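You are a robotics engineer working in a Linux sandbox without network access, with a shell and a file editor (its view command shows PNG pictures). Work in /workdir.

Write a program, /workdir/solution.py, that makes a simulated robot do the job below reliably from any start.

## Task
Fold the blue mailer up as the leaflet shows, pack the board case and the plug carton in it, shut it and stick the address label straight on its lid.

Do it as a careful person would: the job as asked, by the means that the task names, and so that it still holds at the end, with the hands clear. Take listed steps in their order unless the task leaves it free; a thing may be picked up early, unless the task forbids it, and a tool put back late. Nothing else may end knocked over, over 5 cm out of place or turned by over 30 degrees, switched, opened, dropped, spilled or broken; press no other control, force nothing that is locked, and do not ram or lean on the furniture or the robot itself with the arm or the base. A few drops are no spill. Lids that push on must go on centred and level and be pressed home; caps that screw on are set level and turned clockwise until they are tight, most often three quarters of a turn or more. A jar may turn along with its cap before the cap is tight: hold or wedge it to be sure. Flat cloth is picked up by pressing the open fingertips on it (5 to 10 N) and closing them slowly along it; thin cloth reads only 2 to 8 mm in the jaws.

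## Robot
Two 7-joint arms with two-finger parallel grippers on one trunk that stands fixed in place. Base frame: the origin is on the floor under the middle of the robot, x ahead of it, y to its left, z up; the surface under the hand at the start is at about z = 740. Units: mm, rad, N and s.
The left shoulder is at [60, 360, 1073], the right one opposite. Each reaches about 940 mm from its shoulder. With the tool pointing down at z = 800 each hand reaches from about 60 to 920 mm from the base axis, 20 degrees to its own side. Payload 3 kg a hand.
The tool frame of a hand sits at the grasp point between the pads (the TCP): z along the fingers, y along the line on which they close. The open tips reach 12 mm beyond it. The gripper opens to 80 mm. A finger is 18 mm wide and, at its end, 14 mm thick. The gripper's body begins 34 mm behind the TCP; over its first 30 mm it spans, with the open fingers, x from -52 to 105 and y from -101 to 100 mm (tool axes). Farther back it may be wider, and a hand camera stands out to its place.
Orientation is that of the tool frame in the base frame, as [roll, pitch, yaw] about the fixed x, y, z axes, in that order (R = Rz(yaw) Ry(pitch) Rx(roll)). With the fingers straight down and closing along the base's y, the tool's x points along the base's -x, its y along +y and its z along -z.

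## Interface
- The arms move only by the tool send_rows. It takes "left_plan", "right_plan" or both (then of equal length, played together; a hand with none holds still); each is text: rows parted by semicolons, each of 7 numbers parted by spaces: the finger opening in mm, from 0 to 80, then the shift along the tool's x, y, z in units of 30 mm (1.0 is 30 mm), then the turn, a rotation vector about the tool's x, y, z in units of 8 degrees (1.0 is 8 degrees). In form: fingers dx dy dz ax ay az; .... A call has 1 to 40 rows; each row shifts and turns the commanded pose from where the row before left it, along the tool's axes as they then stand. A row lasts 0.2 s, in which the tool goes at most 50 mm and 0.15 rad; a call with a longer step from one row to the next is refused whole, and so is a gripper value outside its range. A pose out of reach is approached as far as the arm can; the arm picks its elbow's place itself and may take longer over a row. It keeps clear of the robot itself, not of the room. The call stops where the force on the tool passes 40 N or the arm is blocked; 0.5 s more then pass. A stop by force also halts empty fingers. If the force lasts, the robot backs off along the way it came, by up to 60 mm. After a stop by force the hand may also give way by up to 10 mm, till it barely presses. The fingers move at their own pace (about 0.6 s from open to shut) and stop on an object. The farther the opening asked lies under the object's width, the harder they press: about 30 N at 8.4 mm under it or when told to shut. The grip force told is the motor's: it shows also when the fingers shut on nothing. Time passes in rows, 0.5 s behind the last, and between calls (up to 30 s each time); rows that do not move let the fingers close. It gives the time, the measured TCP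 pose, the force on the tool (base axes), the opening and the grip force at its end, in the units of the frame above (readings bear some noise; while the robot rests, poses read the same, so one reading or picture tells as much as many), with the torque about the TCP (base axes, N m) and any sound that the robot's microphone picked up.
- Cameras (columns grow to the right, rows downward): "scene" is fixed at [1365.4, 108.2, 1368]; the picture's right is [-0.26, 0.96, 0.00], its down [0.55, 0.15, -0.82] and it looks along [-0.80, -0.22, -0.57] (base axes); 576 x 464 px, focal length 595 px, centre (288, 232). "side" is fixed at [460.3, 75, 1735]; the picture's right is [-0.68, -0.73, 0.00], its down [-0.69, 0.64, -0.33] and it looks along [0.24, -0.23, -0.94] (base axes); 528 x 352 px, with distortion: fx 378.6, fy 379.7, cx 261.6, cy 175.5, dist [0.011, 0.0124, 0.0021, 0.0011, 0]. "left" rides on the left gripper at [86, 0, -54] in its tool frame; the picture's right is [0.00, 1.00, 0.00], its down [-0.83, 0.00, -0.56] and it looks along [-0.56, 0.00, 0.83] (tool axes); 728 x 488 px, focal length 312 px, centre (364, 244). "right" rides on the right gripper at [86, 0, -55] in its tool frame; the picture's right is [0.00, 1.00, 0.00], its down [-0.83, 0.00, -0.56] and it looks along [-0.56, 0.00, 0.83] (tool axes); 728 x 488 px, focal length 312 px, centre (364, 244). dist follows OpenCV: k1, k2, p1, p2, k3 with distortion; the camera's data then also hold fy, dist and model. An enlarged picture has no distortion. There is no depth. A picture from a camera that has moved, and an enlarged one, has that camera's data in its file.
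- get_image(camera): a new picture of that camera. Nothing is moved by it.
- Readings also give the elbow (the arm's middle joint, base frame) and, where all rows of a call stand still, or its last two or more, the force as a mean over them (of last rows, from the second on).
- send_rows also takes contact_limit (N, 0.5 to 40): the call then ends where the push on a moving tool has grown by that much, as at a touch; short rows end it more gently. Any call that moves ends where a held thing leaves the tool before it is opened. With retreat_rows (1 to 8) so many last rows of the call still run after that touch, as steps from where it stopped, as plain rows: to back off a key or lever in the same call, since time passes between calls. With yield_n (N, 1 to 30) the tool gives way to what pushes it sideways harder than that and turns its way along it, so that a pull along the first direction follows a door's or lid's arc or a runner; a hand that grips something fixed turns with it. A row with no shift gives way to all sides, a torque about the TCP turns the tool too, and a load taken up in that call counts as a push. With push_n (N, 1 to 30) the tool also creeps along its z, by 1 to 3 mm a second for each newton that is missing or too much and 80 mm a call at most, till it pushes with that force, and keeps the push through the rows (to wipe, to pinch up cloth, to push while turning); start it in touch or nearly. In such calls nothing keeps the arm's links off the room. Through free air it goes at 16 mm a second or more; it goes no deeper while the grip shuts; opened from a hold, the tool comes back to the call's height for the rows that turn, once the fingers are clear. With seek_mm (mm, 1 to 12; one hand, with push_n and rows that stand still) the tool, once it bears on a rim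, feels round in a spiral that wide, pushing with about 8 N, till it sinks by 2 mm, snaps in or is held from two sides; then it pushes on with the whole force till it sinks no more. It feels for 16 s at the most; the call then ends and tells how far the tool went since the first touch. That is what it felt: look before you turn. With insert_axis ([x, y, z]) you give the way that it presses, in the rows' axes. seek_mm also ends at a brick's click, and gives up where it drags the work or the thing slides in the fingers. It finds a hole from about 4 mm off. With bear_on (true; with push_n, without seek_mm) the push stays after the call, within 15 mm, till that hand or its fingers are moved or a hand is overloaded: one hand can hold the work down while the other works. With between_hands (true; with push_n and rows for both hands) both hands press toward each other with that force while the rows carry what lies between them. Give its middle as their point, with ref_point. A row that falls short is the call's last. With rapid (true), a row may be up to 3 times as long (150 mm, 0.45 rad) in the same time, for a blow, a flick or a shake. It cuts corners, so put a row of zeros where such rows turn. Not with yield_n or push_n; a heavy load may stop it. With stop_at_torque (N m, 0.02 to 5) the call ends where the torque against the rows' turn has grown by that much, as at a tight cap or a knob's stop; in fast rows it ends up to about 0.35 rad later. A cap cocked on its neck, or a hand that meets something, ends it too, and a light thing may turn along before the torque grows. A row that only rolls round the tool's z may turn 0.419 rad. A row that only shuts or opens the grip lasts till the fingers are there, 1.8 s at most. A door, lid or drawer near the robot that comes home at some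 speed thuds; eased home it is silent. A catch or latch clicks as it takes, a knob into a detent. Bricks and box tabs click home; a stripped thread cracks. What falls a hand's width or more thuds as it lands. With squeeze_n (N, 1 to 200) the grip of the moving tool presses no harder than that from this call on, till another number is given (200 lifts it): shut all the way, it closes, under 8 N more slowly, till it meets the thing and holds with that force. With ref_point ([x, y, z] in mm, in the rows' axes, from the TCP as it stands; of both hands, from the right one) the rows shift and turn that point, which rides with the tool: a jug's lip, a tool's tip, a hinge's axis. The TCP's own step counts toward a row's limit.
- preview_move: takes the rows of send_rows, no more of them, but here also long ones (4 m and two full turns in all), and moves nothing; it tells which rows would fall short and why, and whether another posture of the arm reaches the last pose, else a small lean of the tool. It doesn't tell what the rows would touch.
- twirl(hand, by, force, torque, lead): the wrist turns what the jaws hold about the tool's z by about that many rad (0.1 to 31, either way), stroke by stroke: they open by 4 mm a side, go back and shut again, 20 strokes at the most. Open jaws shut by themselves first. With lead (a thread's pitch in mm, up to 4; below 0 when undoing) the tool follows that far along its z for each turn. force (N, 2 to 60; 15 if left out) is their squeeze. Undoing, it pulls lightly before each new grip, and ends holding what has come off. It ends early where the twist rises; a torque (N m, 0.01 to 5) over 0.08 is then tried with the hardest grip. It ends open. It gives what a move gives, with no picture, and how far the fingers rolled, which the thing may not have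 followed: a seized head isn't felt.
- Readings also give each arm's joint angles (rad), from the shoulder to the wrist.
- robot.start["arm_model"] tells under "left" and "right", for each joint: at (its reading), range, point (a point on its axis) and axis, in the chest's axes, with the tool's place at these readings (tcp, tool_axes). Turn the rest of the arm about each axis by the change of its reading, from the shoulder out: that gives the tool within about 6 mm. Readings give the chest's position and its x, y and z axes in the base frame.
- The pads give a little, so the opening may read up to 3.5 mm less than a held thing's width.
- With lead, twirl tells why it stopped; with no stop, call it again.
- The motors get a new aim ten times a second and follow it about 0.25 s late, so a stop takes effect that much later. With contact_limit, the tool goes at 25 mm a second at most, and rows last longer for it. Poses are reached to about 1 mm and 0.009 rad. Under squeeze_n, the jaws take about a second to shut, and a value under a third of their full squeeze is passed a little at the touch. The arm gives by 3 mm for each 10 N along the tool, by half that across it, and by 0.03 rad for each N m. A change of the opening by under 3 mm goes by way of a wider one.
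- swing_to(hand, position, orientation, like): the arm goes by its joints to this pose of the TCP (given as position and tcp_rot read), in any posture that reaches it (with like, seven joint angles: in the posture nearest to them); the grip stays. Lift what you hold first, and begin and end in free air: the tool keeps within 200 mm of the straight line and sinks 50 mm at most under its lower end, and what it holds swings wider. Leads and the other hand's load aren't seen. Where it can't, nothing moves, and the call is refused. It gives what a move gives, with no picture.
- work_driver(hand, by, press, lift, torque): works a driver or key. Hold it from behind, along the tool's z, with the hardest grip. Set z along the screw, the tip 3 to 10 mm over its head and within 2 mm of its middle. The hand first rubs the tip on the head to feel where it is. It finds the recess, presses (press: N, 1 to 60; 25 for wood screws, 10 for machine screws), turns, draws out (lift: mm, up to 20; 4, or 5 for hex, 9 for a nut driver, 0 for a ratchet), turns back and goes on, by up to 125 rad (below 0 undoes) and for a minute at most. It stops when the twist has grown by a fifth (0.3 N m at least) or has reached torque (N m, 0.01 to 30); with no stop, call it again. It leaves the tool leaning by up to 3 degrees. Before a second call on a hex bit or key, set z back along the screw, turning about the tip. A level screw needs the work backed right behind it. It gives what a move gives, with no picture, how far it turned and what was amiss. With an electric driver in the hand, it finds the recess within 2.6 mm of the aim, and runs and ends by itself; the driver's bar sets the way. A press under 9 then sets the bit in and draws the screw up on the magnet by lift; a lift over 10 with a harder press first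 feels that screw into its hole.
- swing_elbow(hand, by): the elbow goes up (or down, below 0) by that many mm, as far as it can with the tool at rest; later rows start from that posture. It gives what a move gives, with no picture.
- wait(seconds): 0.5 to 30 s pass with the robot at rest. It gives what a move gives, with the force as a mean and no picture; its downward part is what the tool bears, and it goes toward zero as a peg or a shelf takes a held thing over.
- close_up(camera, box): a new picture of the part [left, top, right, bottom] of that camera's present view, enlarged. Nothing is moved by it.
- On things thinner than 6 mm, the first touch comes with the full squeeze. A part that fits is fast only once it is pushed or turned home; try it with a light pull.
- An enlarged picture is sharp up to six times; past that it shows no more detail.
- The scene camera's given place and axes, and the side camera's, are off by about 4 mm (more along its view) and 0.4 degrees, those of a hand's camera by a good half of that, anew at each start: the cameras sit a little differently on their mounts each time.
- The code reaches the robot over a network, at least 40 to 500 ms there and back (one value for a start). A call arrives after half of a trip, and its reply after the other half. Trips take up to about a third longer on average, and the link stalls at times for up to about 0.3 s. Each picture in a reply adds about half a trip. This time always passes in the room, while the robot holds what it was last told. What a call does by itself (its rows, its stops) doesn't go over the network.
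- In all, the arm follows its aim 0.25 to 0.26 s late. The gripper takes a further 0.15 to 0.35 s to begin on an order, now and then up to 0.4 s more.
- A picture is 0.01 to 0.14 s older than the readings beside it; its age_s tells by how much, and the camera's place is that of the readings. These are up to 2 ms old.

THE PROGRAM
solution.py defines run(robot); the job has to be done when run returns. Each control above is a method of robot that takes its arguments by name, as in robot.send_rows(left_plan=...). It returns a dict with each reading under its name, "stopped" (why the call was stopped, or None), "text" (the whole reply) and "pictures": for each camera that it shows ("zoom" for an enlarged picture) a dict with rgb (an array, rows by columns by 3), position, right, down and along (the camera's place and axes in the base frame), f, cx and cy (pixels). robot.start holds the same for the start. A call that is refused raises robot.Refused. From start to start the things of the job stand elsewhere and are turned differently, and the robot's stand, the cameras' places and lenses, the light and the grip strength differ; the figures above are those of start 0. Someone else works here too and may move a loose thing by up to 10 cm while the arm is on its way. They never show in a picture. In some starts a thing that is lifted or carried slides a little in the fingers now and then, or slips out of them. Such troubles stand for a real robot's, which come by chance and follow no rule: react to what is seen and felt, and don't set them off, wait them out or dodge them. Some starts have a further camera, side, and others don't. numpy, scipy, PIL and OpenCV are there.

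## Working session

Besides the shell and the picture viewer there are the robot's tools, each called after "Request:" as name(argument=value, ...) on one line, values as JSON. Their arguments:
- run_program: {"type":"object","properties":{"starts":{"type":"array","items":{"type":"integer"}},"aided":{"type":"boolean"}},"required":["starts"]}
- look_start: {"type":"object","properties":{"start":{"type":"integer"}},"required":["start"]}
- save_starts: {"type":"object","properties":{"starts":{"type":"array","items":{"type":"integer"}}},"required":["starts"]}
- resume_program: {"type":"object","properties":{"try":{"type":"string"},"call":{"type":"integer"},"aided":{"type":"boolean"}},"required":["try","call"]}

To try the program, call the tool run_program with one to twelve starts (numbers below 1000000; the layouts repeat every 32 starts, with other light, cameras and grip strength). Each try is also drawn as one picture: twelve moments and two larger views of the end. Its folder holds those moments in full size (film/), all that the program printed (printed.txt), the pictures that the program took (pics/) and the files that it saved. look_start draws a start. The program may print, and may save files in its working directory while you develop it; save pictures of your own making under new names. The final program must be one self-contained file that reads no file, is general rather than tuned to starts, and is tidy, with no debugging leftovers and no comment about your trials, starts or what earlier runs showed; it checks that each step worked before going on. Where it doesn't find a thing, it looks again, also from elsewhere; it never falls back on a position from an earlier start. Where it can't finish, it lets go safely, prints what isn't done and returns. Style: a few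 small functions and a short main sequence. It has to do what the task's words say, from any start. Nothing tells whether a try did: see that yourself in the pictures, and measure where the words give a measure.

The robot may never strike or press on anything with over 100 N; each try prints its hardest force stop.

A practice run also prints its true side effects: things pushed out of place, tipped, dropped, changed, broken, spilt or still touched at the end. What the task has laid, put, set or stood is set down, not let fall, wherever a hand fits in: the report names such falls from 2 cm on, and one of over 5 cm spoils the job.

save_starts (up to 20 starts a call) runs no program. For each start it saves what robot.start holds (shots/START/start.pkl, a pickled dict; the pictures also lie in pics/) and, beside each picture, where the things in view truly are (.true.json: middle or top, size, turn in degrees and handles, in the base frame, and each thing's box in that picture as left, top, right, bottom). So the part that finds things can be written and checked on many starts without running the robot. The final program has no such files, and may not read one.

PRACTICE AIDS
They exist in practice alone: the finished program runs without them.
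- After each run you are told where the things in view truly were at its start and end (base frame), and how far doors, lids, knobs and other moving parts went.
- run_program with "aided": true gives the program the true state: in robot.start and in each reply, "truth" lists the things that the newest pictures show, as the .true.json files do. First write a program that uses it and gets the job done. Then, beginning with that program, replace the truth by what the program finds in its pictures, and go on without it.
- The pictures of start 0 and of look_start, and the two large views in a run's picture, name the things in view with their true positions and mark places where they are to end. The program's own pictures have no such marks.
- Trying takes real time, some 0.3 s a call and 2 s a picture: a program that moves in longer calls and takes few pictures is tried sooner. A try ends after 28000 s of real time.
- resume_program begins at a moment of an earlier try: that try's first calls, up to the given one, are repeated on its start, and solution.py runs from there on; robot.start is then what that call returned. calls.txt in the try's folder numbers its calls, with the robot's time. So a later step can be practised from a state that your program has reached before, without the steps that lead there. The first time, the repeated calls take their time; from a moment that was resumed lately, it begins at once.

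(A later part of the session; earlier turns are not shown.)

View /workdir/runs/073_start363/film.png

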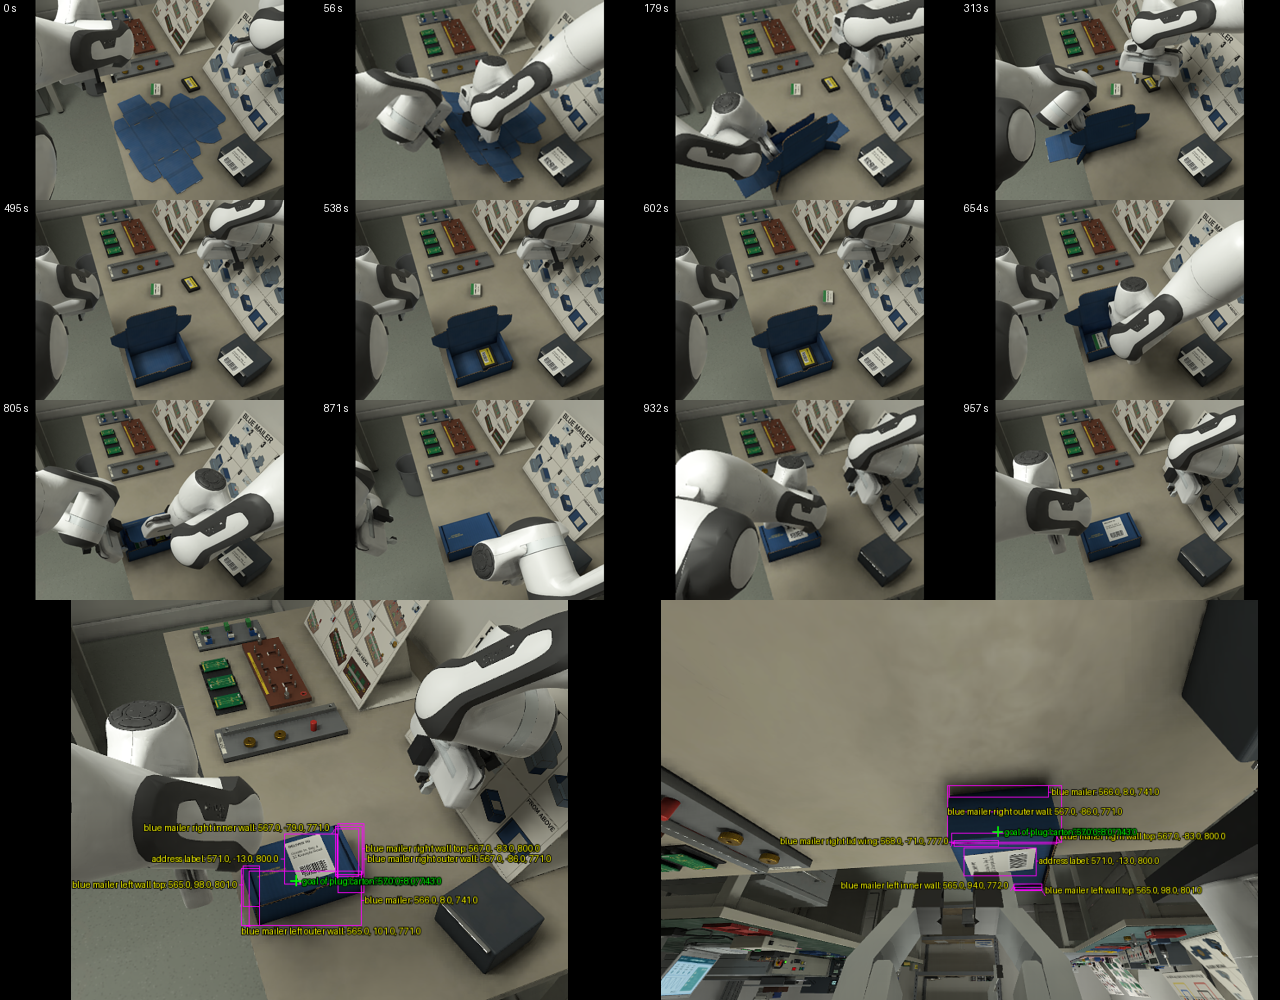

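```bash
cd /workdir && cat dev/steps.py
```

```text
# ---------------------------------------------------------------- the steps: look, act, look again

FLOOR = Frame((0, 0, TABLE), 0)
LABEL = 'address label'
DEPTH = 457         # free depth of the table, from its edge to the leaflet
LABEL_X = -19       # where the leaflet shows the label on the lid
# Places of the box in the table's frame. The second of each pair is for a robot that stands at the table's corner,
# where the right arm barely reaches the box and leaves most of the work to the left one.
PLACES = {('end', 1): ((235, -112, -90), (215, -115, 10)),
          ('end', -1): ((190, -112, -90), (165, -135, -118)),
          'halfway': ((175, -115, -270), (230, -190, -30)),
          ('packing', 'left'): ((175, -255, -295), (168, -142, 52)),
          ('packing', 'right'): ((110, -112, -270), None),
          ('wing', 1): ((200, -115, -270), (195, -125, 50)),
          ('wing', -1): ((200, -115, -270), (250, -135, 54)),
          'closing': ((200, -115, -270), (270, -210, 55))}


def carries(arms, hand):
    return arms.aim[hand][2] == 0 and arms.width(hand) > 30


def look_round(arms, eyes, target):
    """Gives pictures from where the hands are, and then twice more with the free hands on either side of the target."""
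    yield eyes.look()
    posts = {h: vec(np.clip(target[0], 560, 660), target[1] + 200 * OUTWARD[h], TABLE + 240) for h in HANDS}
    free = [h for h in HANDS if arms.goal(h)[2] > 95 and not carries(arms, h) and radius(h, posts[h]) < 780]
    for heading in (100, 50) if free else ():
        home = {h: [((*arms.goal(h)[:2], 240), arms.facing(h)), (arms.goal(h),)] for h in free}
        arms.move({h: [home[h][0], (arms.frame.into(posts[h]), arms.frame.tool_into(tool(OUTWARD[h] * heading))), *STILL] for h in free})
        views = eyes.look()
        arms.move(home)
        yield views


def see_mailer(arms, eyes, expected={}):
    """Finds the mailer and works in its frame from now on; gives its crease angles."""
    need(any(eyes.find_mailer(views, expected) for views in look_round(arms, eyes, eyes.box().o)), 'the mailer is not to be seen')
    arms.frame = eyes.box(arms.frame.side)
    return eyes.shape


def see(arms, eyes, name, near, within, ground=WOOD):
    found = next(filter(None, (eyes.find(views, name, near, within, ground) for views in look_round(arms, eyes, near))), None)
    need(found, f'the {name} is not to be seen')
    return found


def survey(arms, eyes):
    """Finds the blank, sets the cameras right on it, and gives the table's frame."""
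    for shift in (0, 60, -60):
        if eyes.find_blank(eyes.look()):
            break
        arms.frame = FLOOR
        arms.move({h: [((520 + shift, 300 * OUTWARD[h], 300), tool(180, -10), 80), *STILL] for h in HANDS})
    else:
        raise Trouble('the blank is not to be seen')
    middle, views = eyes.box().out((0, -50, 0)), []
    arms.frame = Frame(middle, bearing(middle) / 2)
    for x, y, z, turn in ((0, 130, 200, 0), (50, 115, 170, 80)):
        arms.move({h: [((x, OUTWARD[h] * y, z), tool(180 - OUTWARD[h] * turn, 20), 80), *STILL] for h in HANDS})
        views += eyes.look()
    need(eyes.find_blank(views), 'the blank has moved')
    arms.move({'left': [((50, 150, 130),)], 'right': [((-90, -150, 190), tool(-30)), *STILL]})
    label = see(arms, eyes, LABEL, arms.frame.out((-280, -130, FEEDER)), 300)
    eyes.label = Frame(label.o, bearing(middle) + wrap(label.yaw - bearing(middle), 180))
    eyes.table = table_edge(views, eyes.label)
    eyes.corner = int(abs(wrap(eyes.table.yaw)) > 22)


def hands_at_blank(arms, eyes):
    """The hand on the front wall's side, then the one on the lid's side."""
    side = 1 if cos(eyes.shape['yaw'] - eyes.table.yaw) > 0 else -1
    arms.frame = eyes.box(side)
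    return HANDS[::side]


def approach_blank(arms, eyes, holder, worker):
    """Brings the hands over the blank, and pushes it away from the leaflet if its flap could catch under that."""
    for _ in range(3):
        aimed_at, (x, hold) = arms.frame, stance(arms, holder, worker)
        arms.move({worker: [((x, 134, 60), tool(180, 0, 2), 0), *STILL], holder: [hold(-74, 60, 22), *STILL]})
        see_mailer(arms, eyes)
        if arms.frame.near(aimed_at, 8, 3):
            break
    gap = eyes.table.into(arms.frame.out([(65, -275, 0), (-65, -275, 0)]))[:, 1].min() + DEPTH
    if gap < 9 and not eyes.corner:
        push_blank(arms, holder)
        see_mailer(arms, eyes)


def fold_front(arms, eyes):
    worker, holder = hands_at_blank(arms, eyes)
    approach_blank(arms, eyes, holder, worker)
    raised = eyes.shape['front'] > 22
    if eyes.shape['back'] < 20 and not raised:
        crease_back(arms, holder, worker)
    elif not raised:
        _, hold = stance(arms, holder, worker)
        arms.go(holder, hold(-74, 5.5, 22), *STILL, step=4)
    raise_front(arms, holder, worker, 22 if raised else 50)
    need(see_mailer(arms, eyes, {'front': 86, 'back': 30})['front'] > 70, 'the front wall has sprung back')


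def fold_back(arms, eyes):
    holder, worker = hands_at_blank(arms, eyes)
    if eyes.corner:
        arms.frame = arms.frame.mirrored(-arms.frame.side)
    to_feeder = np.linalg.norm(eyes.label.o - arms.frame.out((-196, 28, 0)))
    tilt = np.interp(to_feeder, (175, 230), (22, 11))       # keeps the holder's palm off the feeder
    raise_back(arms, holder, worker, min(eyes.shape['back'], 80), *((52, -21, 16) if eyes.corner else (-5, 0, 3)), tilt)
    ears = {('back ear', s): -40 for s in (1, -1)}
    need(see_mailer(arms, eyes, {'front': 72, 'back': 92, 'lid': 0, **ears})['back'] > 78, 'the back wall has sprung back')


def place(eyes, name):
    x, y, yaw = PLACES[name][eyes.corner]
    if eyes.corner and name == ('packing', 'left'):      # as far from the items as the feeder allows
        x -= np.interp(eyes.table.into(eyes.label.o)[1], (-325, -300), (65, 0))
    return eyes.table.at(x, y, yaw)


def place_mailer(arms, eyes, hand, *places):
    """Slides the mailer through these places."""
    for target in places:
        slide(arms, hand, target)
    eyes.shape.update(x=arms.frame.o[0], y=arms.frame.o[1], yaw=arms.frame.yaw)


def check_place(arms, eyes, expected={}):
    wanted = arms.frame
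    see_mailer(arms, eyes, expected)
    need(arms.frame.near(wanted, 25, 12), 'the mailer has not followed the hand')


def carry_round(arms, eyes, hand, side, lean, *places):
    arms.frame = eyes.box(side)
    pinch_side(arms, hand, lean)
    place_mailer(arms, eyes, hand, *places)
    let_go(arms, hand)


def turn_end_out(arms, eyes, side):
    """Turns the box so that this end lies before the hand that is to fold it."""
    target, yaw = place(eyes, ('end', side)), wrap(eyes.shape['yaw'] - eyes.table.yaw)
    if abs(wrap(eyes.shape['yaw'] - target.yaw)) < 35:
        return
    if side > 0:
        hand, _ = hands_at_blank(arms, eyes)
        pinch_front(arms, hand, -68, 18, 34)
        past_feeder = [eyes.table.at(155, -115, yaw - 25), eyes.table.at(158, -115, -84)]
        place_mailer(arms, eyes, hand, *(past_feeder if yaw > -65 and not eyes.corner else [target]))
        let_go(arms, hand, tool(180, 32))
    else:
        carry_round(arms, eyes, 'left', 1, 12 if eyes.corner else 16, target)
        arms.go('left', ((50, 85, 115),), ((-170, 70, 130), tool(150, 20)), *STILL)
    check_place(arms, eyes, {'front': 86})


def hold_front(arms, eyes, side):
    """A hand holds the front wall at the other end; gives it and the hand that is free to work at this end."""
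    holder, worker = HANDS[::-1 if eyes.corner else side]
    arms.frame = eyes.box(side)
    if not arms.grips(holder, 3.5):
        if arms.goal(holder)[1] < -HINGE_Y and arms.goal(holder)[2] > 200:      # behind the upright lid
            arms.go(holder, ((-180, -90, 250),), ((-180, 60, 170), tool(180, 20)))
        pinch_front(arms, holder, *((-60, 28, 35) if side > 0 else (-52, 34, 40)))
        arms.bear(holder, 8 * UP)
    return holder, worker


def turn_ears_in(arms, eyes, side):
    turn_end_out(arms, eyes, side)
    holder, worker = hold_front(arms, eyes, side)
    if not arms.frame.near(place(eyes, ('end', side)), 15, 8):
        place_mailer(arms, eyes, holder, place(eyes, ('end', side)))
        check_place(arms, eyes)
    fold_ears(arms, worker)
    ears = {('front ear', side): 90, ('back ear', side): 87}
    shape = see_mailer(arms, eyes, {**ears, 'front': 90, 'back': 86})
    need(min(shape[ear] for ear in ears) > 25, 'an ear has sprung back')
    shape.update(ears)


def roll_side(arms, eyes, side):
    holder, worker = hold_front(arms, eyes, side)
    if eyes.shape['side', side] < 25 or see_mailer(arms, eyes, {('side', side): 70})['side', side] < 70:
        raise_side(arms, holder, worker)
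        straddle(arms, worker)
    else:
        arms.go(worker, ((88, 20, 110), tool(90, FORWARD), 70), ((84, 6, 40),), ((84, 6, 34), None, 34), *STILL, step=15)
    lock_side(arms, worker)
    eyes.shape.update({(name, side): 90 for name in ('front ear', 'back ear', 'rim', 'lining')})
    need(see_mailer(arms, eyes, {('side', side): 90})['side', side] > 80 and arms.clicks > 1, 'the tabs have not clicked home')
    let_go(arms, holder)
    if eyes.corner:
        arms.frame = eyes.table
        arms.go(holder, (arms.goal(holder) + 50 * UP,), ((-140, -420, 170), tool(180)), *STILL)
    else:
        arms.go(holder, ((-170, 70, 150), tool(150, 20)), *STILL)
    see_mailer(arms, eyes)


def turn_round(arms, eyes):
    """Turns the open front to the robot and draws the box near, away from the items."""
    if abs(wrap(eyes.shape['yaw'] - place(eyes, 'halfway').yaw)) < 45:
        return
    if eyes.corner:
        carry_round(arms, eyes, 'left', -1, 12, place(eyes, 'halfway'))
        arms.frame = eyes.box()
        arms.go('left', ((60, 160, 120), tool(90, 4), 80), *STILL)
    else:
        arms.frame = eyes.box()
        arms.go('left', ((-260, 0, 200), tool(180)))
        carry_round(arms, eyes, 'right', 1, 16, place(eyes, 'closing'), place(eyes, ('packing', 'right')))
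        arms.go('right', ((60, 20, 100), tool(90, 4)), ((-250, 10, CARRY), None, 80))
        arms.go('left', ((220, 20, 135), tool(30, 10), 80), *STILL)
    check_place(arms, eyes)


def stand_by(arms, eyes):
    arms.frame = eyes.table
    if eyes.corner:
        return arms.go('left', ((400, -30, 130), tool(140), 80), *STILL)
    arms.go('left', ((285, 140, 115), tool(180), 80), *STILL)
    arms.go('right', ((330, -420, 155), tool(180, 0, -15), 80), *STILL)


def grip_front(arms, eyes, hand):
    """The hand goes round its own end of the box and pinches the front wall."""
    arms.frame = eyes.box(-OUTWARD[hand])
    if np.linalg.norm(arms.goal(hand)[:2] - (-25, 66)) > 40:
        arms.go(hand, ((-250, 10, 100), tool(110)), ((-170, 65, 100), tool(135)), ((-40, 75, 105), tool(170, 6)))
    pinch_front(arms, hand, -25, 6, 38)


def leave_front(arms, hand):
    let_go(arms, hand)
    arms.go(hand, ((-60, 70, 135),), ((-215, 30, 150), None, 80), *STILL)


def bring_to(arms, eyes, hand, target):
    """Slides the box to a place, unless it is there already. The way leads round the label's feeder."""
    if not eyes.box().near(target, 25, 10):
        grip_front(arms, eyes, hand)
        place_mailer(arms, eyes, hand, *[place(eyes, 'halfway')] * (not eyes.corner), target)
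        leave_front(arms, hand)
        check_place(arms, eyes)


def handy(eyes, hand, p, margin=0):
    """Whether the hand can grip an item at p: near enough, and not behind the upright lid."""
    x, y, _ = eyes.box().into(p)
    return min(785 - radius(hand, p), 999 if eyes.corner else x - 235 if hand == 'left' else -x - y / 2 - 315) > margin


def room(p, obstacles):
    return min((np.linalg.norm(p - obstacle) for obstacle in obstacles), default=np.inf)


def roomier(eyes, hand, item, obstacles):
    """The handy place on the table, a short drag from the item, that is farthest from the obstacles."""
    ring = [item.out((50 * cos(a), 50 * sin(a), 0)) for a in range(0, 360, 15)]
    return max(ring, key=lambda p: (40 < -eyes.table.into(p)[1] < DEPTH - 75, handy(eyes, hand, p, 5), room(p, obstacles)))


def fetch(arms, eyes, hand, name, item, tilt):
    """Sets the open fingers round the item. One that is not handy, or leaves a finger no room, is first dragged aside."""
    arms.frame, obstacles = FLOOR, []
    for _ in range(8):
        line = np.linspace(item.o, eyes.table.out((290, -45, 0) if hand == 'left' else (335, -350, 0)), 60)
        leaning = reaching(hand, line[12], 110, tilt)[0], reaching(hand, item.o, 0, tilt)[1], 80
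        in_reach = handy(eyes, hand, item.o)
        arms.go(hand, above(hand, item, 105) if in_reach else leaning, *STILL)
        aimed_at, item = item, see(arms, eyes, name, item.o, 150)
        if not item.near(aimed_at, 15, 20):
            obstacles = []
        elif in_reach and room(item.o, obstacles) > 62:
            obstacles.append(lower_round(arms, hand, item))
            if obstacles[-1] is None:
                return item
        else:
            end = roomier(eyes, hand, item, obstacles) if in_reach else next((p for p in line if handy(eyes, hand, p, 15)), line[-1])
            drag(arms, hand, item.o, end, tilt)
            item = see(arms, eyes, name, end, 150)
    raise Trouble(f'the fingers do not get round the {name}')


def in_box(eyes, item):
    x, y, _ = eyes.box().into(item.o)
    return abs(x) < 70 and abs(y) < 35


def pack(arms, eyes, name, x, width):
    stand_by(arms, eyes)
    item = see(arms, eyes, name, eyes.table.out((380, -220, 0)), 330)
    see_mailer(arms, eyes)
    if in_box(eyes, item):
        return
    across = eyes.table.into(item.o)[1]
    hand, tilt = ('left', 0) if across > -125 or eyes.corner else ('right', np.interp(across, (-335, -245), (-10, 18)))
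    bring_to(arms, eyes, hand, place(eyes, ('packing', hand)))
    if eyes.corner:
        stand_by(arms, eyes)
    take(arms, hand, fetch(arms, eyes, hand, name, item, tilt))
    arms.frame, beside = eyes.box(), (OUTWARD[hand] * 255, 10, CARRY)
    arms.go(hand, ((beside[0], min(arms.goal(hand)[1], 0) * .7, CARRY), tool(90, 4)), (beside,), *STILL, step=30)
    need(arms.grips(hand, width), f'the {name} has slipped out of the fingers')
    see_mailer(arms, eyes)
    put_in(arms, hand, x, width)
    item = see(arms, eyes, name, arms.frame.out((x / 2, 0, CARD)), 70, BLUE)
    arms.go(hand, (beside + 6 * UP,), *STILL)
    need(in_box(eyes, item), f'the {name} is not in the box')
    see_mailer(arms, eyes)


def turn_wings_in(arms, eyes):
    nearer = 1 if eyes.table.into(eyes.box().o)[1] > -185 else -1
    for side in (nearer, -nearer):
        worker, holder = HANDS[::side]
        if eyes.shape['wing', side] < 80:
            grip_front(arms, eyes, holder)
            if not arms.frame.near(place(eyes, ('wing', side)), 10, 5):
                place_mailer(arms, eyes, holder, place(eyes, ('wing', side)))
            arms.bear(holder, 8 * UP)
            see_mailer(arms, eyes)
            fold_wing(arms, worker)
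            leave_front(arms, holder)
            need(see_mailer(arms, eyes, {('wing', side): 100})['wing', side] > 80, 'a wing has sprung back')


def shut_lid(arms, eyes):
    if eyes.shape['lid'] < 20:
        bring_to(arms, eyes, 'left', place(eyes, 'closing'))
    side = -1 if eyes.corner else 1
    arms.frame, (holder, worker) = eyes.box(side), HANDS[::side]
    for more in (0, 0, 0, 4, 8, None):
        if eyes.shape['lid'] + eyes.shape['flap'] > 145:
            break
        need(more is not None, 'the flap does not go behind the front wall')
        hold_wall_down(arms, holder)
        if eyes.shape['flap'] < 45:
            swing_lid(arms, worker, eyes.shape['lid'])
            crease_flap(arms, worker)
            see_mailer(arms, eyes, {'lid': 47, 'flap': 64, 'back': 87})
        else:
            tuck_flap(arms, worker, more)
            see_mailer(arms, eyes, {'lid': 58, 'flap': 75, 'back': 87})
    press_lid(arms, holder, worker)
    eyes.shape.update({('wing', 1): 90, ('wing', -1): 90})
    need(see_mailer(arms, eyes, {'lid': 90, 'flap': 88})['lid'] > 82, 'the lid has not stayed shut')


def stick_label(arms, eyes):
    for _ in range(3):
        arms.frame = eyes.label
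        arms.go('right', ((0, 52, 165), tool(180, 0, 50), 80), *STILL)
        seen = see(arms, eyes, LABEL, eyes.label.o + FEEDER * UP, 130)
        eyes.label = Frame(seen.o, eyes.label.yaw + wrap(seen.yaw - eyes.label.yaw, 180))
        if eyes.label.near(arms.frame, 10, 5):
            break
    arms.frame = eyes.label
    peel_label(arms, 'right')
    need(not eyes.find(eyes.look(), LABEL, eyes.label.o + FEEDER * UP, 10), 'the label has stayed on its feeder')
    see_mailer(arms, eyes)
    lay_label(arms, 'right', 'left', LABEL_X)
    rub_label(arms, 'left', LABEL_X)
    need(see_mailer(arms, eyes)['lid'] > 82, 'the lid has opened')
    label = see(arms, eyes, LABEL, arms.frame.out((LABEL_X, 0, LID + 2)), 50, BLUE)
    need(abs(wrap(label.yaw - arms.frame.yaw, 180)) < 8, 'the label is askew')


def back_off(arms):
    """Sets down what a hand still holds, opens the fingers and takes both hands clear."""
    arms.frame = FLOOR
    for hand in HANDS:
        if carries(arms, hand):
            arms.go(hand, ((*arms.goal(hand)[:2], 4),), step=10, contact_limit=5)
        arms.go(hand, (None, None, arms.width(hand) + 12), *STILL)
        p, rise = arms.goal(hand), -arms.facing(hand)[:, 2]
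        arms.go(hand, (p + np.clip(130 - p[2], 0, 80) * rise,), (None, None, 80), *STILL, step=15)


STEPS = (('looking over the table', survey),
         ('raising the front wall', fold_front),
         ('raising the back wall', fold_back),
         ('turning the first ears in', turn_ears_in, 1),
         ('rolling the first side wall', roll_side, 1),
         ('turning the other ears in', turn_ears_in, -1),
         ('rolling the other side wall', roll_side, -1),
         ('turning the box round', turn_round),
         ('packing the board case', pack, 'board case', -29, 54),
         ('packing the plug carton', pack, 'plug carton', 37, 40),
         ('turning the wings in', turn_wings_in),
         ('shutting the lid', shut_lid),
         ('sticking the label on', stick_label))


def run(robot):
    arms, eyes = Arms(robot), Eyes(robot)
    for number, (name, step, *details) in enumerate(STEPS):
        for attempt in range(5):
            try:
                if attempt and number:
                    see_mailer(arms, eyes, {k: eyes.shape[k] for k in ('front', 'back', 'lid', 'flap', ('side', 1), ('side', -1))})
                step(arms, eyes, *details)
                break
            except (Trouble, robot.Refused) as trouble:
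                print(f'Trouble in {name}: {trouble}')
                with contextlib.suppress(Trouble, robot.Refused):
                    back_off(arms)
        else:
            return print('Not done: ' + ', '.join(step[0] for step in STEPS[number:]))
    print('The mailer is packed, shut and labelled.')
```

```bash
cd /workdir && cat dev/core.py; cat dev/em; cat mk; cat dev/x3.py
```

```text
"""Folds the blue mailer, packs the board case and the plug carton in it, shuts it and sticks the label on."""
import contextlib
import itertools
import re

import cv2
import numpy as np
from scipy.optimize import least_squares
from scipy.spatial.transform import Rotation

HANDS = ('left', 'right')
SHOULDER = {'left': np.array([60., 360, 1073]), 'right': np.array([60., -360, 1073])}
TABLE = 740.0
TIP = 12.0          # the fingertips reach this far beyond the TCP
FINGER = 14.0       # thickness of a finger
ROWS = 24           # rows sent in one call
UP = np.array([0., 0, 1])
GIVE = np.array([.2, .2, .3])      # mm that an arm gives for each newton


class Trouble(Exception):
    """A step did not work."""


def need(condition, trouble):
    if not condition:
        raise Trouble(trouble)


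def vec(*a):
    return np.array(a, float)


def sin(a):
    return np.sin(np.radians(a))


def cos(a):
    return np.cos(np.radians(a))


def wrap(a, period=360):
    return (a + period / 2) % period - period / 2


def bearing(v):
    return np.degrees(np.arctan2(v[1], v[0]))


def rot(axis, a):
    return Rotation.from_euler(axis, a, degrees=True).as_matrix()


def tool(heading, lean=0, side=0):
    """Fingers down, camera toward heading; the top leans toward the camera and to its right."""
    return rot('z', heading) @ rot('y', lean) @ rot('x', side) @ np.diag([1., -1, -1])


def split(hand, p, R):
    """Heading (in the wrist's range, so that it can be interpolated) and tilt of a tool pose."""
    axis = np.cross([0, 0, 1], -R[:, 2])
    tilt = axis / (np.linalg.norm(axis) + 1e-12) * np.arctan2(np.linalg.norm(axis), -R[2, 2])
    x = Rotation.from_rotvec(-tilt).apply(R[:, 0])
    low = bearing(SHOULDER[hand] - p + 220 * R[:, 2]) % 360 - (225 if hand == 'left' else 135)
    return (bearing(x) - low) % 360 + low, tilt


class Frame:
    """A frame on the table. With side -1 its x is mirrored, so that one routine serves both ends of the box."""

    def __init__(self, origin, yaw, side=1):
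        self.o, self.yaw, self.side = vec(*origin), yaw, side
        self.R = rot('z', yaw) * vec(side, 1, 1)

    def mirrored(self, side):
        return Frame(self.o, self.yaw, side)

    def at(self, x, y, yaw):
        return Frame(self.out((x, y, 0)), self.yaw + yaw)

    def near(self, other, distance, angle):
        return np.linalg.norm(self.o - other.o) < distance and abs(wrap(self.yaw - other.yaw)) < angle

    def tool_out(self, R):
        return self.R @ R * vec(1, self.side, 1)

    def tool_into(self, R):
        return self.R.T @ R * vec(1, self.side, 1)

    def out(self, p):
        return self.o + np.asarray(p, float) @ self.R.T

    def into(self, p):
        return (np.asarray(p, float) - self.o) @ self.R


class Arms:
    """Both arms. A pose is (point midway between the fingertips, orientation, opening) in self.frame."""

    def __init__(self, robot):
        self.robot = robot
        self.frame = Frame((0, 0, 0), 0)
        self.now = robot.start if 'left_position' in robot.start else robot.wait(seconds=0.5)
        self.aim = {h: (*self.measured(h), self.now[h + '_grip_width']) for h in HANDS}
        self.off = {h: np.zeros(3) for h in HANDS}      # how far a free hand came to rest beside its aim
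        self.clicks = 0

    def measured(self, hand):
        R = Rotation.from_euler('xyz', self.now[hand + '_tcp_rot']).as_matrix()
        return vec(*self.now[hand + '_position']) + TIP * R[:, 2], R

    def tip(self, hand):
        return self.frame.into(self.measured(hand)[0])

    def goal(self, hand):
        return self.frame.into(self.aim[hand][0])

    def facing(self, hand):
        return self.frame.tool_into(self.aim[hand][1])

    def force(self, hand):
        return vec(*self.now[hand + '_wrist_force']) @ self.frame.R

    def width(self, hand):
        return self.now[hand + '_grip_width']

    def grips(self, hand, thickness):
        return abs(self.width(hand) - thickness) < 1.5 + .2 * thickness

    def absolute(self, hand, way):
        """The way's poses in the base frame; what a pose leaves out stays as it was."""
        poses = [self.aim[hand]]
        for p, R, g in ((*w, None, None, None)[:3] for w in way):
            p0, R0, g0 = poses[-1]
            poses.append((p0 if p is None else self.frame.out(p), R0 if R is None else self.frame.tool_out(R),
                          g0 if g is None else g))
        return poses[1:]

    def steps(self, hand, way, step, turn):
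        out = []
        for (p0, R0, _), (p, R, g) in zip([self.aim[hand]] + way, way):
            (h0, t0), (h1, t1) = split(hand, p0, R0), split(hand, p, R)
            swing = abs(h1 - h0) + np.degrees(np.linalg.norm(t1 - t0))
            n = int(max(np.linalg.norm(p - p0) / step, swing / turn)) + 1
            for k in np.arange(1, n + 1) / n:
                Q = Rotation.from_rotvec(t0 + k * (t1 - t0)).as_matrix() @ tool(h0 + k * (h1 - h0))
                out.append((p0 + k * (p - p0), Q, g))
        return out

    def plan(self, hand, poses):
        rows, start = [], (self.aim[hand][0] + self.off[hand], *self.aim[hand][1:])
        for (p0, R0, _), (p, R, g) in zip([start] + poses, poses):
            shift = R0.T @ (p - TIP * R[:, 2] - p0 + TIP * R0[:, 2]) / 30
            turn = Rotation.from_matrix(R0.T @ R).as_rotvec(degrees=True) / 8
            rows.append(' '.join(f'{x:.5f}' for x in (np.clip(g, 0, 80), *shift, *turn)))
        return ';'.join(rows)

    def arrive(self, hand, poses):
        self.aim[hand] = poses[-1]
        error = self.measured(hand)[0] - poses[-1][0]
        at_rest = len(poses) > 3 and np.allclose(poses[-4][0], poses[-1][0]) and np.linalg.norm(self.force(hand)) < 1.6
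        self.off[hand] = .7 * error * (at_rest and 1.2 < np.linalg.norm(error) < 9)

    def play(self, ways, step, turn, retries, options):
        poses = {h: self.steps(h, way, step, turn) for h, way in ways.items()}
        n = max(map(len, poses.values()))
        poses = {h: (p + p[-1:] * n)[:n] for h, p in poses.items()}
        for i in range(0, n, ROWS):
            idle = {h: [self.aim[h]] * 3 for h in HANDS if h not in ways}
            rows = {h + '_plan': self.plan(h, p[i:i + ROWS]) for h, p in poses.items()}
            self.now = self.robot.send_rows(**rows, **options)
            self.clicks += self.now['text'].count('click')
            for h, p in poses.items():
                self.arrive(h, p[i:i + ROWS])
            stopped = self.now['stopped']
            short = [h for h in HANDS if stopped or h + ' hand out of reach' in self.now['text']]
            for h in short:
                self.aim[h], self.off[h] = (*self.measured(h), self.aim[h][2]), np.zeros(3)
            row = i + ROWS
            if short and not stopped:
                retries -= .7
                need(retries >= 0, 'a place is out of reach')
            if stopped:
                for h, way in idle.items():
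                    if np.linalg.norm(way[0][0] - self.aim[h][0]) > 1.5:
                        self.play({h: way}, 4, turn, retries - 1, {})
                if 'contact_limit' in options and 'limit at 40' not in stopped:
                    return True
                retries -= .3 if 'left the tool' in stopped else 1
                need(retries >= 0, 'an arm is held up: ' + stopped)
                row, step = i + int((re.findall(r'row (\d+)', stopped) or [1])[0]) - 1, min(step, 10)
            for h in ways:
                self.raise_elbow(h)
            if short and row < n:
                return self.play({h: p[row:] + p[-1:] for h, p in poses.items()}, step, turn, retries, options)
        return False

    def raise_elbow(self, hand, leeway=70):
        """Turning the tool makes the elbow wander sideways; a free hand's elbow is brought back up."""
        p, R = self.aim[hand][:2]
        across = np.cross(p - 222 * R[:, 2] - SHOULDER[hand], UP)
        aside = (self.now[hand + '_elbow'] - SHOULDER[hand]) @ across / np.linalg.norm(across)
        if abs(aside) > leeway and np.linalg.norm(self.force(hand)) < 5 and not 1.5 < self.width(hand) < 13:
            self.now = self.robot.swing_elbow(hand=hand, by=200)
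            for h in HANDS if self.now['stopped'] else ():
                self.off[h] = self.measured(h)[0] - self.aim[h][0]

    def move(self, ways, step=40, turn=8, retries=2, **options):
        """Takes each hand through its list of poses; tells whether a touch ended the move.
        A stop by force slackens both arms, so the idle hand takes up its hold again before the move goes on."""
        return self.play({h: self.absolute(h, way) for h, way in ways.items()}, step, turn, retries, options)

    def go(self, hand, *way, **options):
        return self.move({hand: way}, **options)

    def bear(self, hand, force, axes=(1, 1, 1), tries=4, tolerance=2.0):
        """Shifts the hand's aim until it feels that force along the given axes."""
        for _ in range(tries):
            excess = (self.force(hand) - force) * axes
            if np.linalg.norm(excess) < tolerance:
                return True
            self.go(hand, (self.goal(hand) + excess * GIVE,), (), ())
        return False
#!/bin/bash
# em N... : emulate starts on two cores, one line each
export OMP_NUM_THREADS=1 OPENBLAS_NUM_THREADS=1; cd /workdir/dev
printf '%s\n' "$@" | xargs -P2 -I{} sh -c 'python3 ${C:-c9}.py {} {}x 2>&1 > /tmp/em_{}.txt'
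for n in "$@"; do cat /tmp/em_$n.txt | grep -v "turn_ears_in1 pinch_front<hold_front: card=-\?[0-9](l.wrist#[0-9]*)$" | cut -c1-130 | tr -d '\n' | sed 's/  */ /g; s/<[a-z_]*//g' | cut -c1-${W:-700}; done
#!/bin/bash
# mk: final program; mk dbg [extra]: with logging
cd /workdir; cat dev/core.py dev/eyes.py dev/job.py dev/steps.py > solution.py
if [ -n "$1" ]; then cat dev/dbg.py dev/wrap.py >> solution.py; fi
if [ -n "$2" ]; then cat dev/$2.py >> solution.py; fi
python3 -m py_compile solution.py

VAR={}
def raise_side(arms, holder, worker):
    def corner(x, z, side, less=13, g=0):
        R = tool(90, FORWARD - less, side)
        return vec(x, 6, z) + (FINGER + g / 2) * R[:, 1], R, g
    v=VAR['seq'].pop(0) if len(VAR['seq'])>1 else VAR['seq'][0]
    log('VARIANT',v)
    t,x3,x4,w,n={'old':(9,204,195,((184,46),(171,60),(158,70)),(136,80)),
               'bad':(7,208,197,((186,46),(173,61),(159,71)),(136,80)),
               'mid':(10,202,191,((182,42),(169,56),(156,66)),(135,78)),
               'low':(10,202,191,((179,32),(168,48),(154,64)),(135,78))}[v]
    p, R = arms.goal(holder), arms.facing(holder)
    pivot, tip = vec(-110, 0, 0), rot('y', -t)
    arms.move({holder: [(pivot + tip @ (arms.tip(holder) - pivot), tip @ R)]}, turn=3)
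    arms.move({worker: [corner(222, 110, 22), corner(220, 28, 22), *STILL]})
    arms.go(worker, corner(x3, 28, 22), *STILL, step=5)
    arms.move({holder: [(p, R)], worker: [corner(x4, 28, 22)]}, step=3, turn=3)
    arms.go(worker, corner(*w[0], 24), corner(*w[1], 26), corner(*w[2], 26), *STILL, step=6)
    arms.go(worker, corner(*n, 26), corner(115, 85, 25), corner(93, 88, 22), *STILL, step=6)
    arms.go(worker, corner(72, 95, 18, 13, 35), corner(52, 88, 15, 8, 70), *STILL, step=5)
    arms.go(worker, corner(42, 76, 14, 3, 70), corner(38, 66, 12, 0, 70), *STILL, step=5)
class Enough(Exception): pass
def run(robot):
    global STEPS
    spy=Spy(robot); c=vec(*TRUE['blue mailer']['centre'][:2])
    T={(576,-62):'old low',(559,6):'mid',(629,-22):'mid',(609,-22):'mid',(585,-74):'mid',(619,4):'low',(639,-13):'low',(575,-16):'low',(587,36):'bad low',(596,-106):'bad low'}
    k=min(T,key=lambda k:np.linalg.norm(c-k)); VAR['seq']=(T[k] if np.linalg.norm(c-k)<3 else 'low').split()
    STEPS=STEPS[:7]; instrument(spy); play=Arms.play
    def limited(s,*a):
        if s.now['time']>575: raise Enough
        return play(s,*a)
    Arms.play=limited
    with contextlib.suppress(Enough): real_run(spy)
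```

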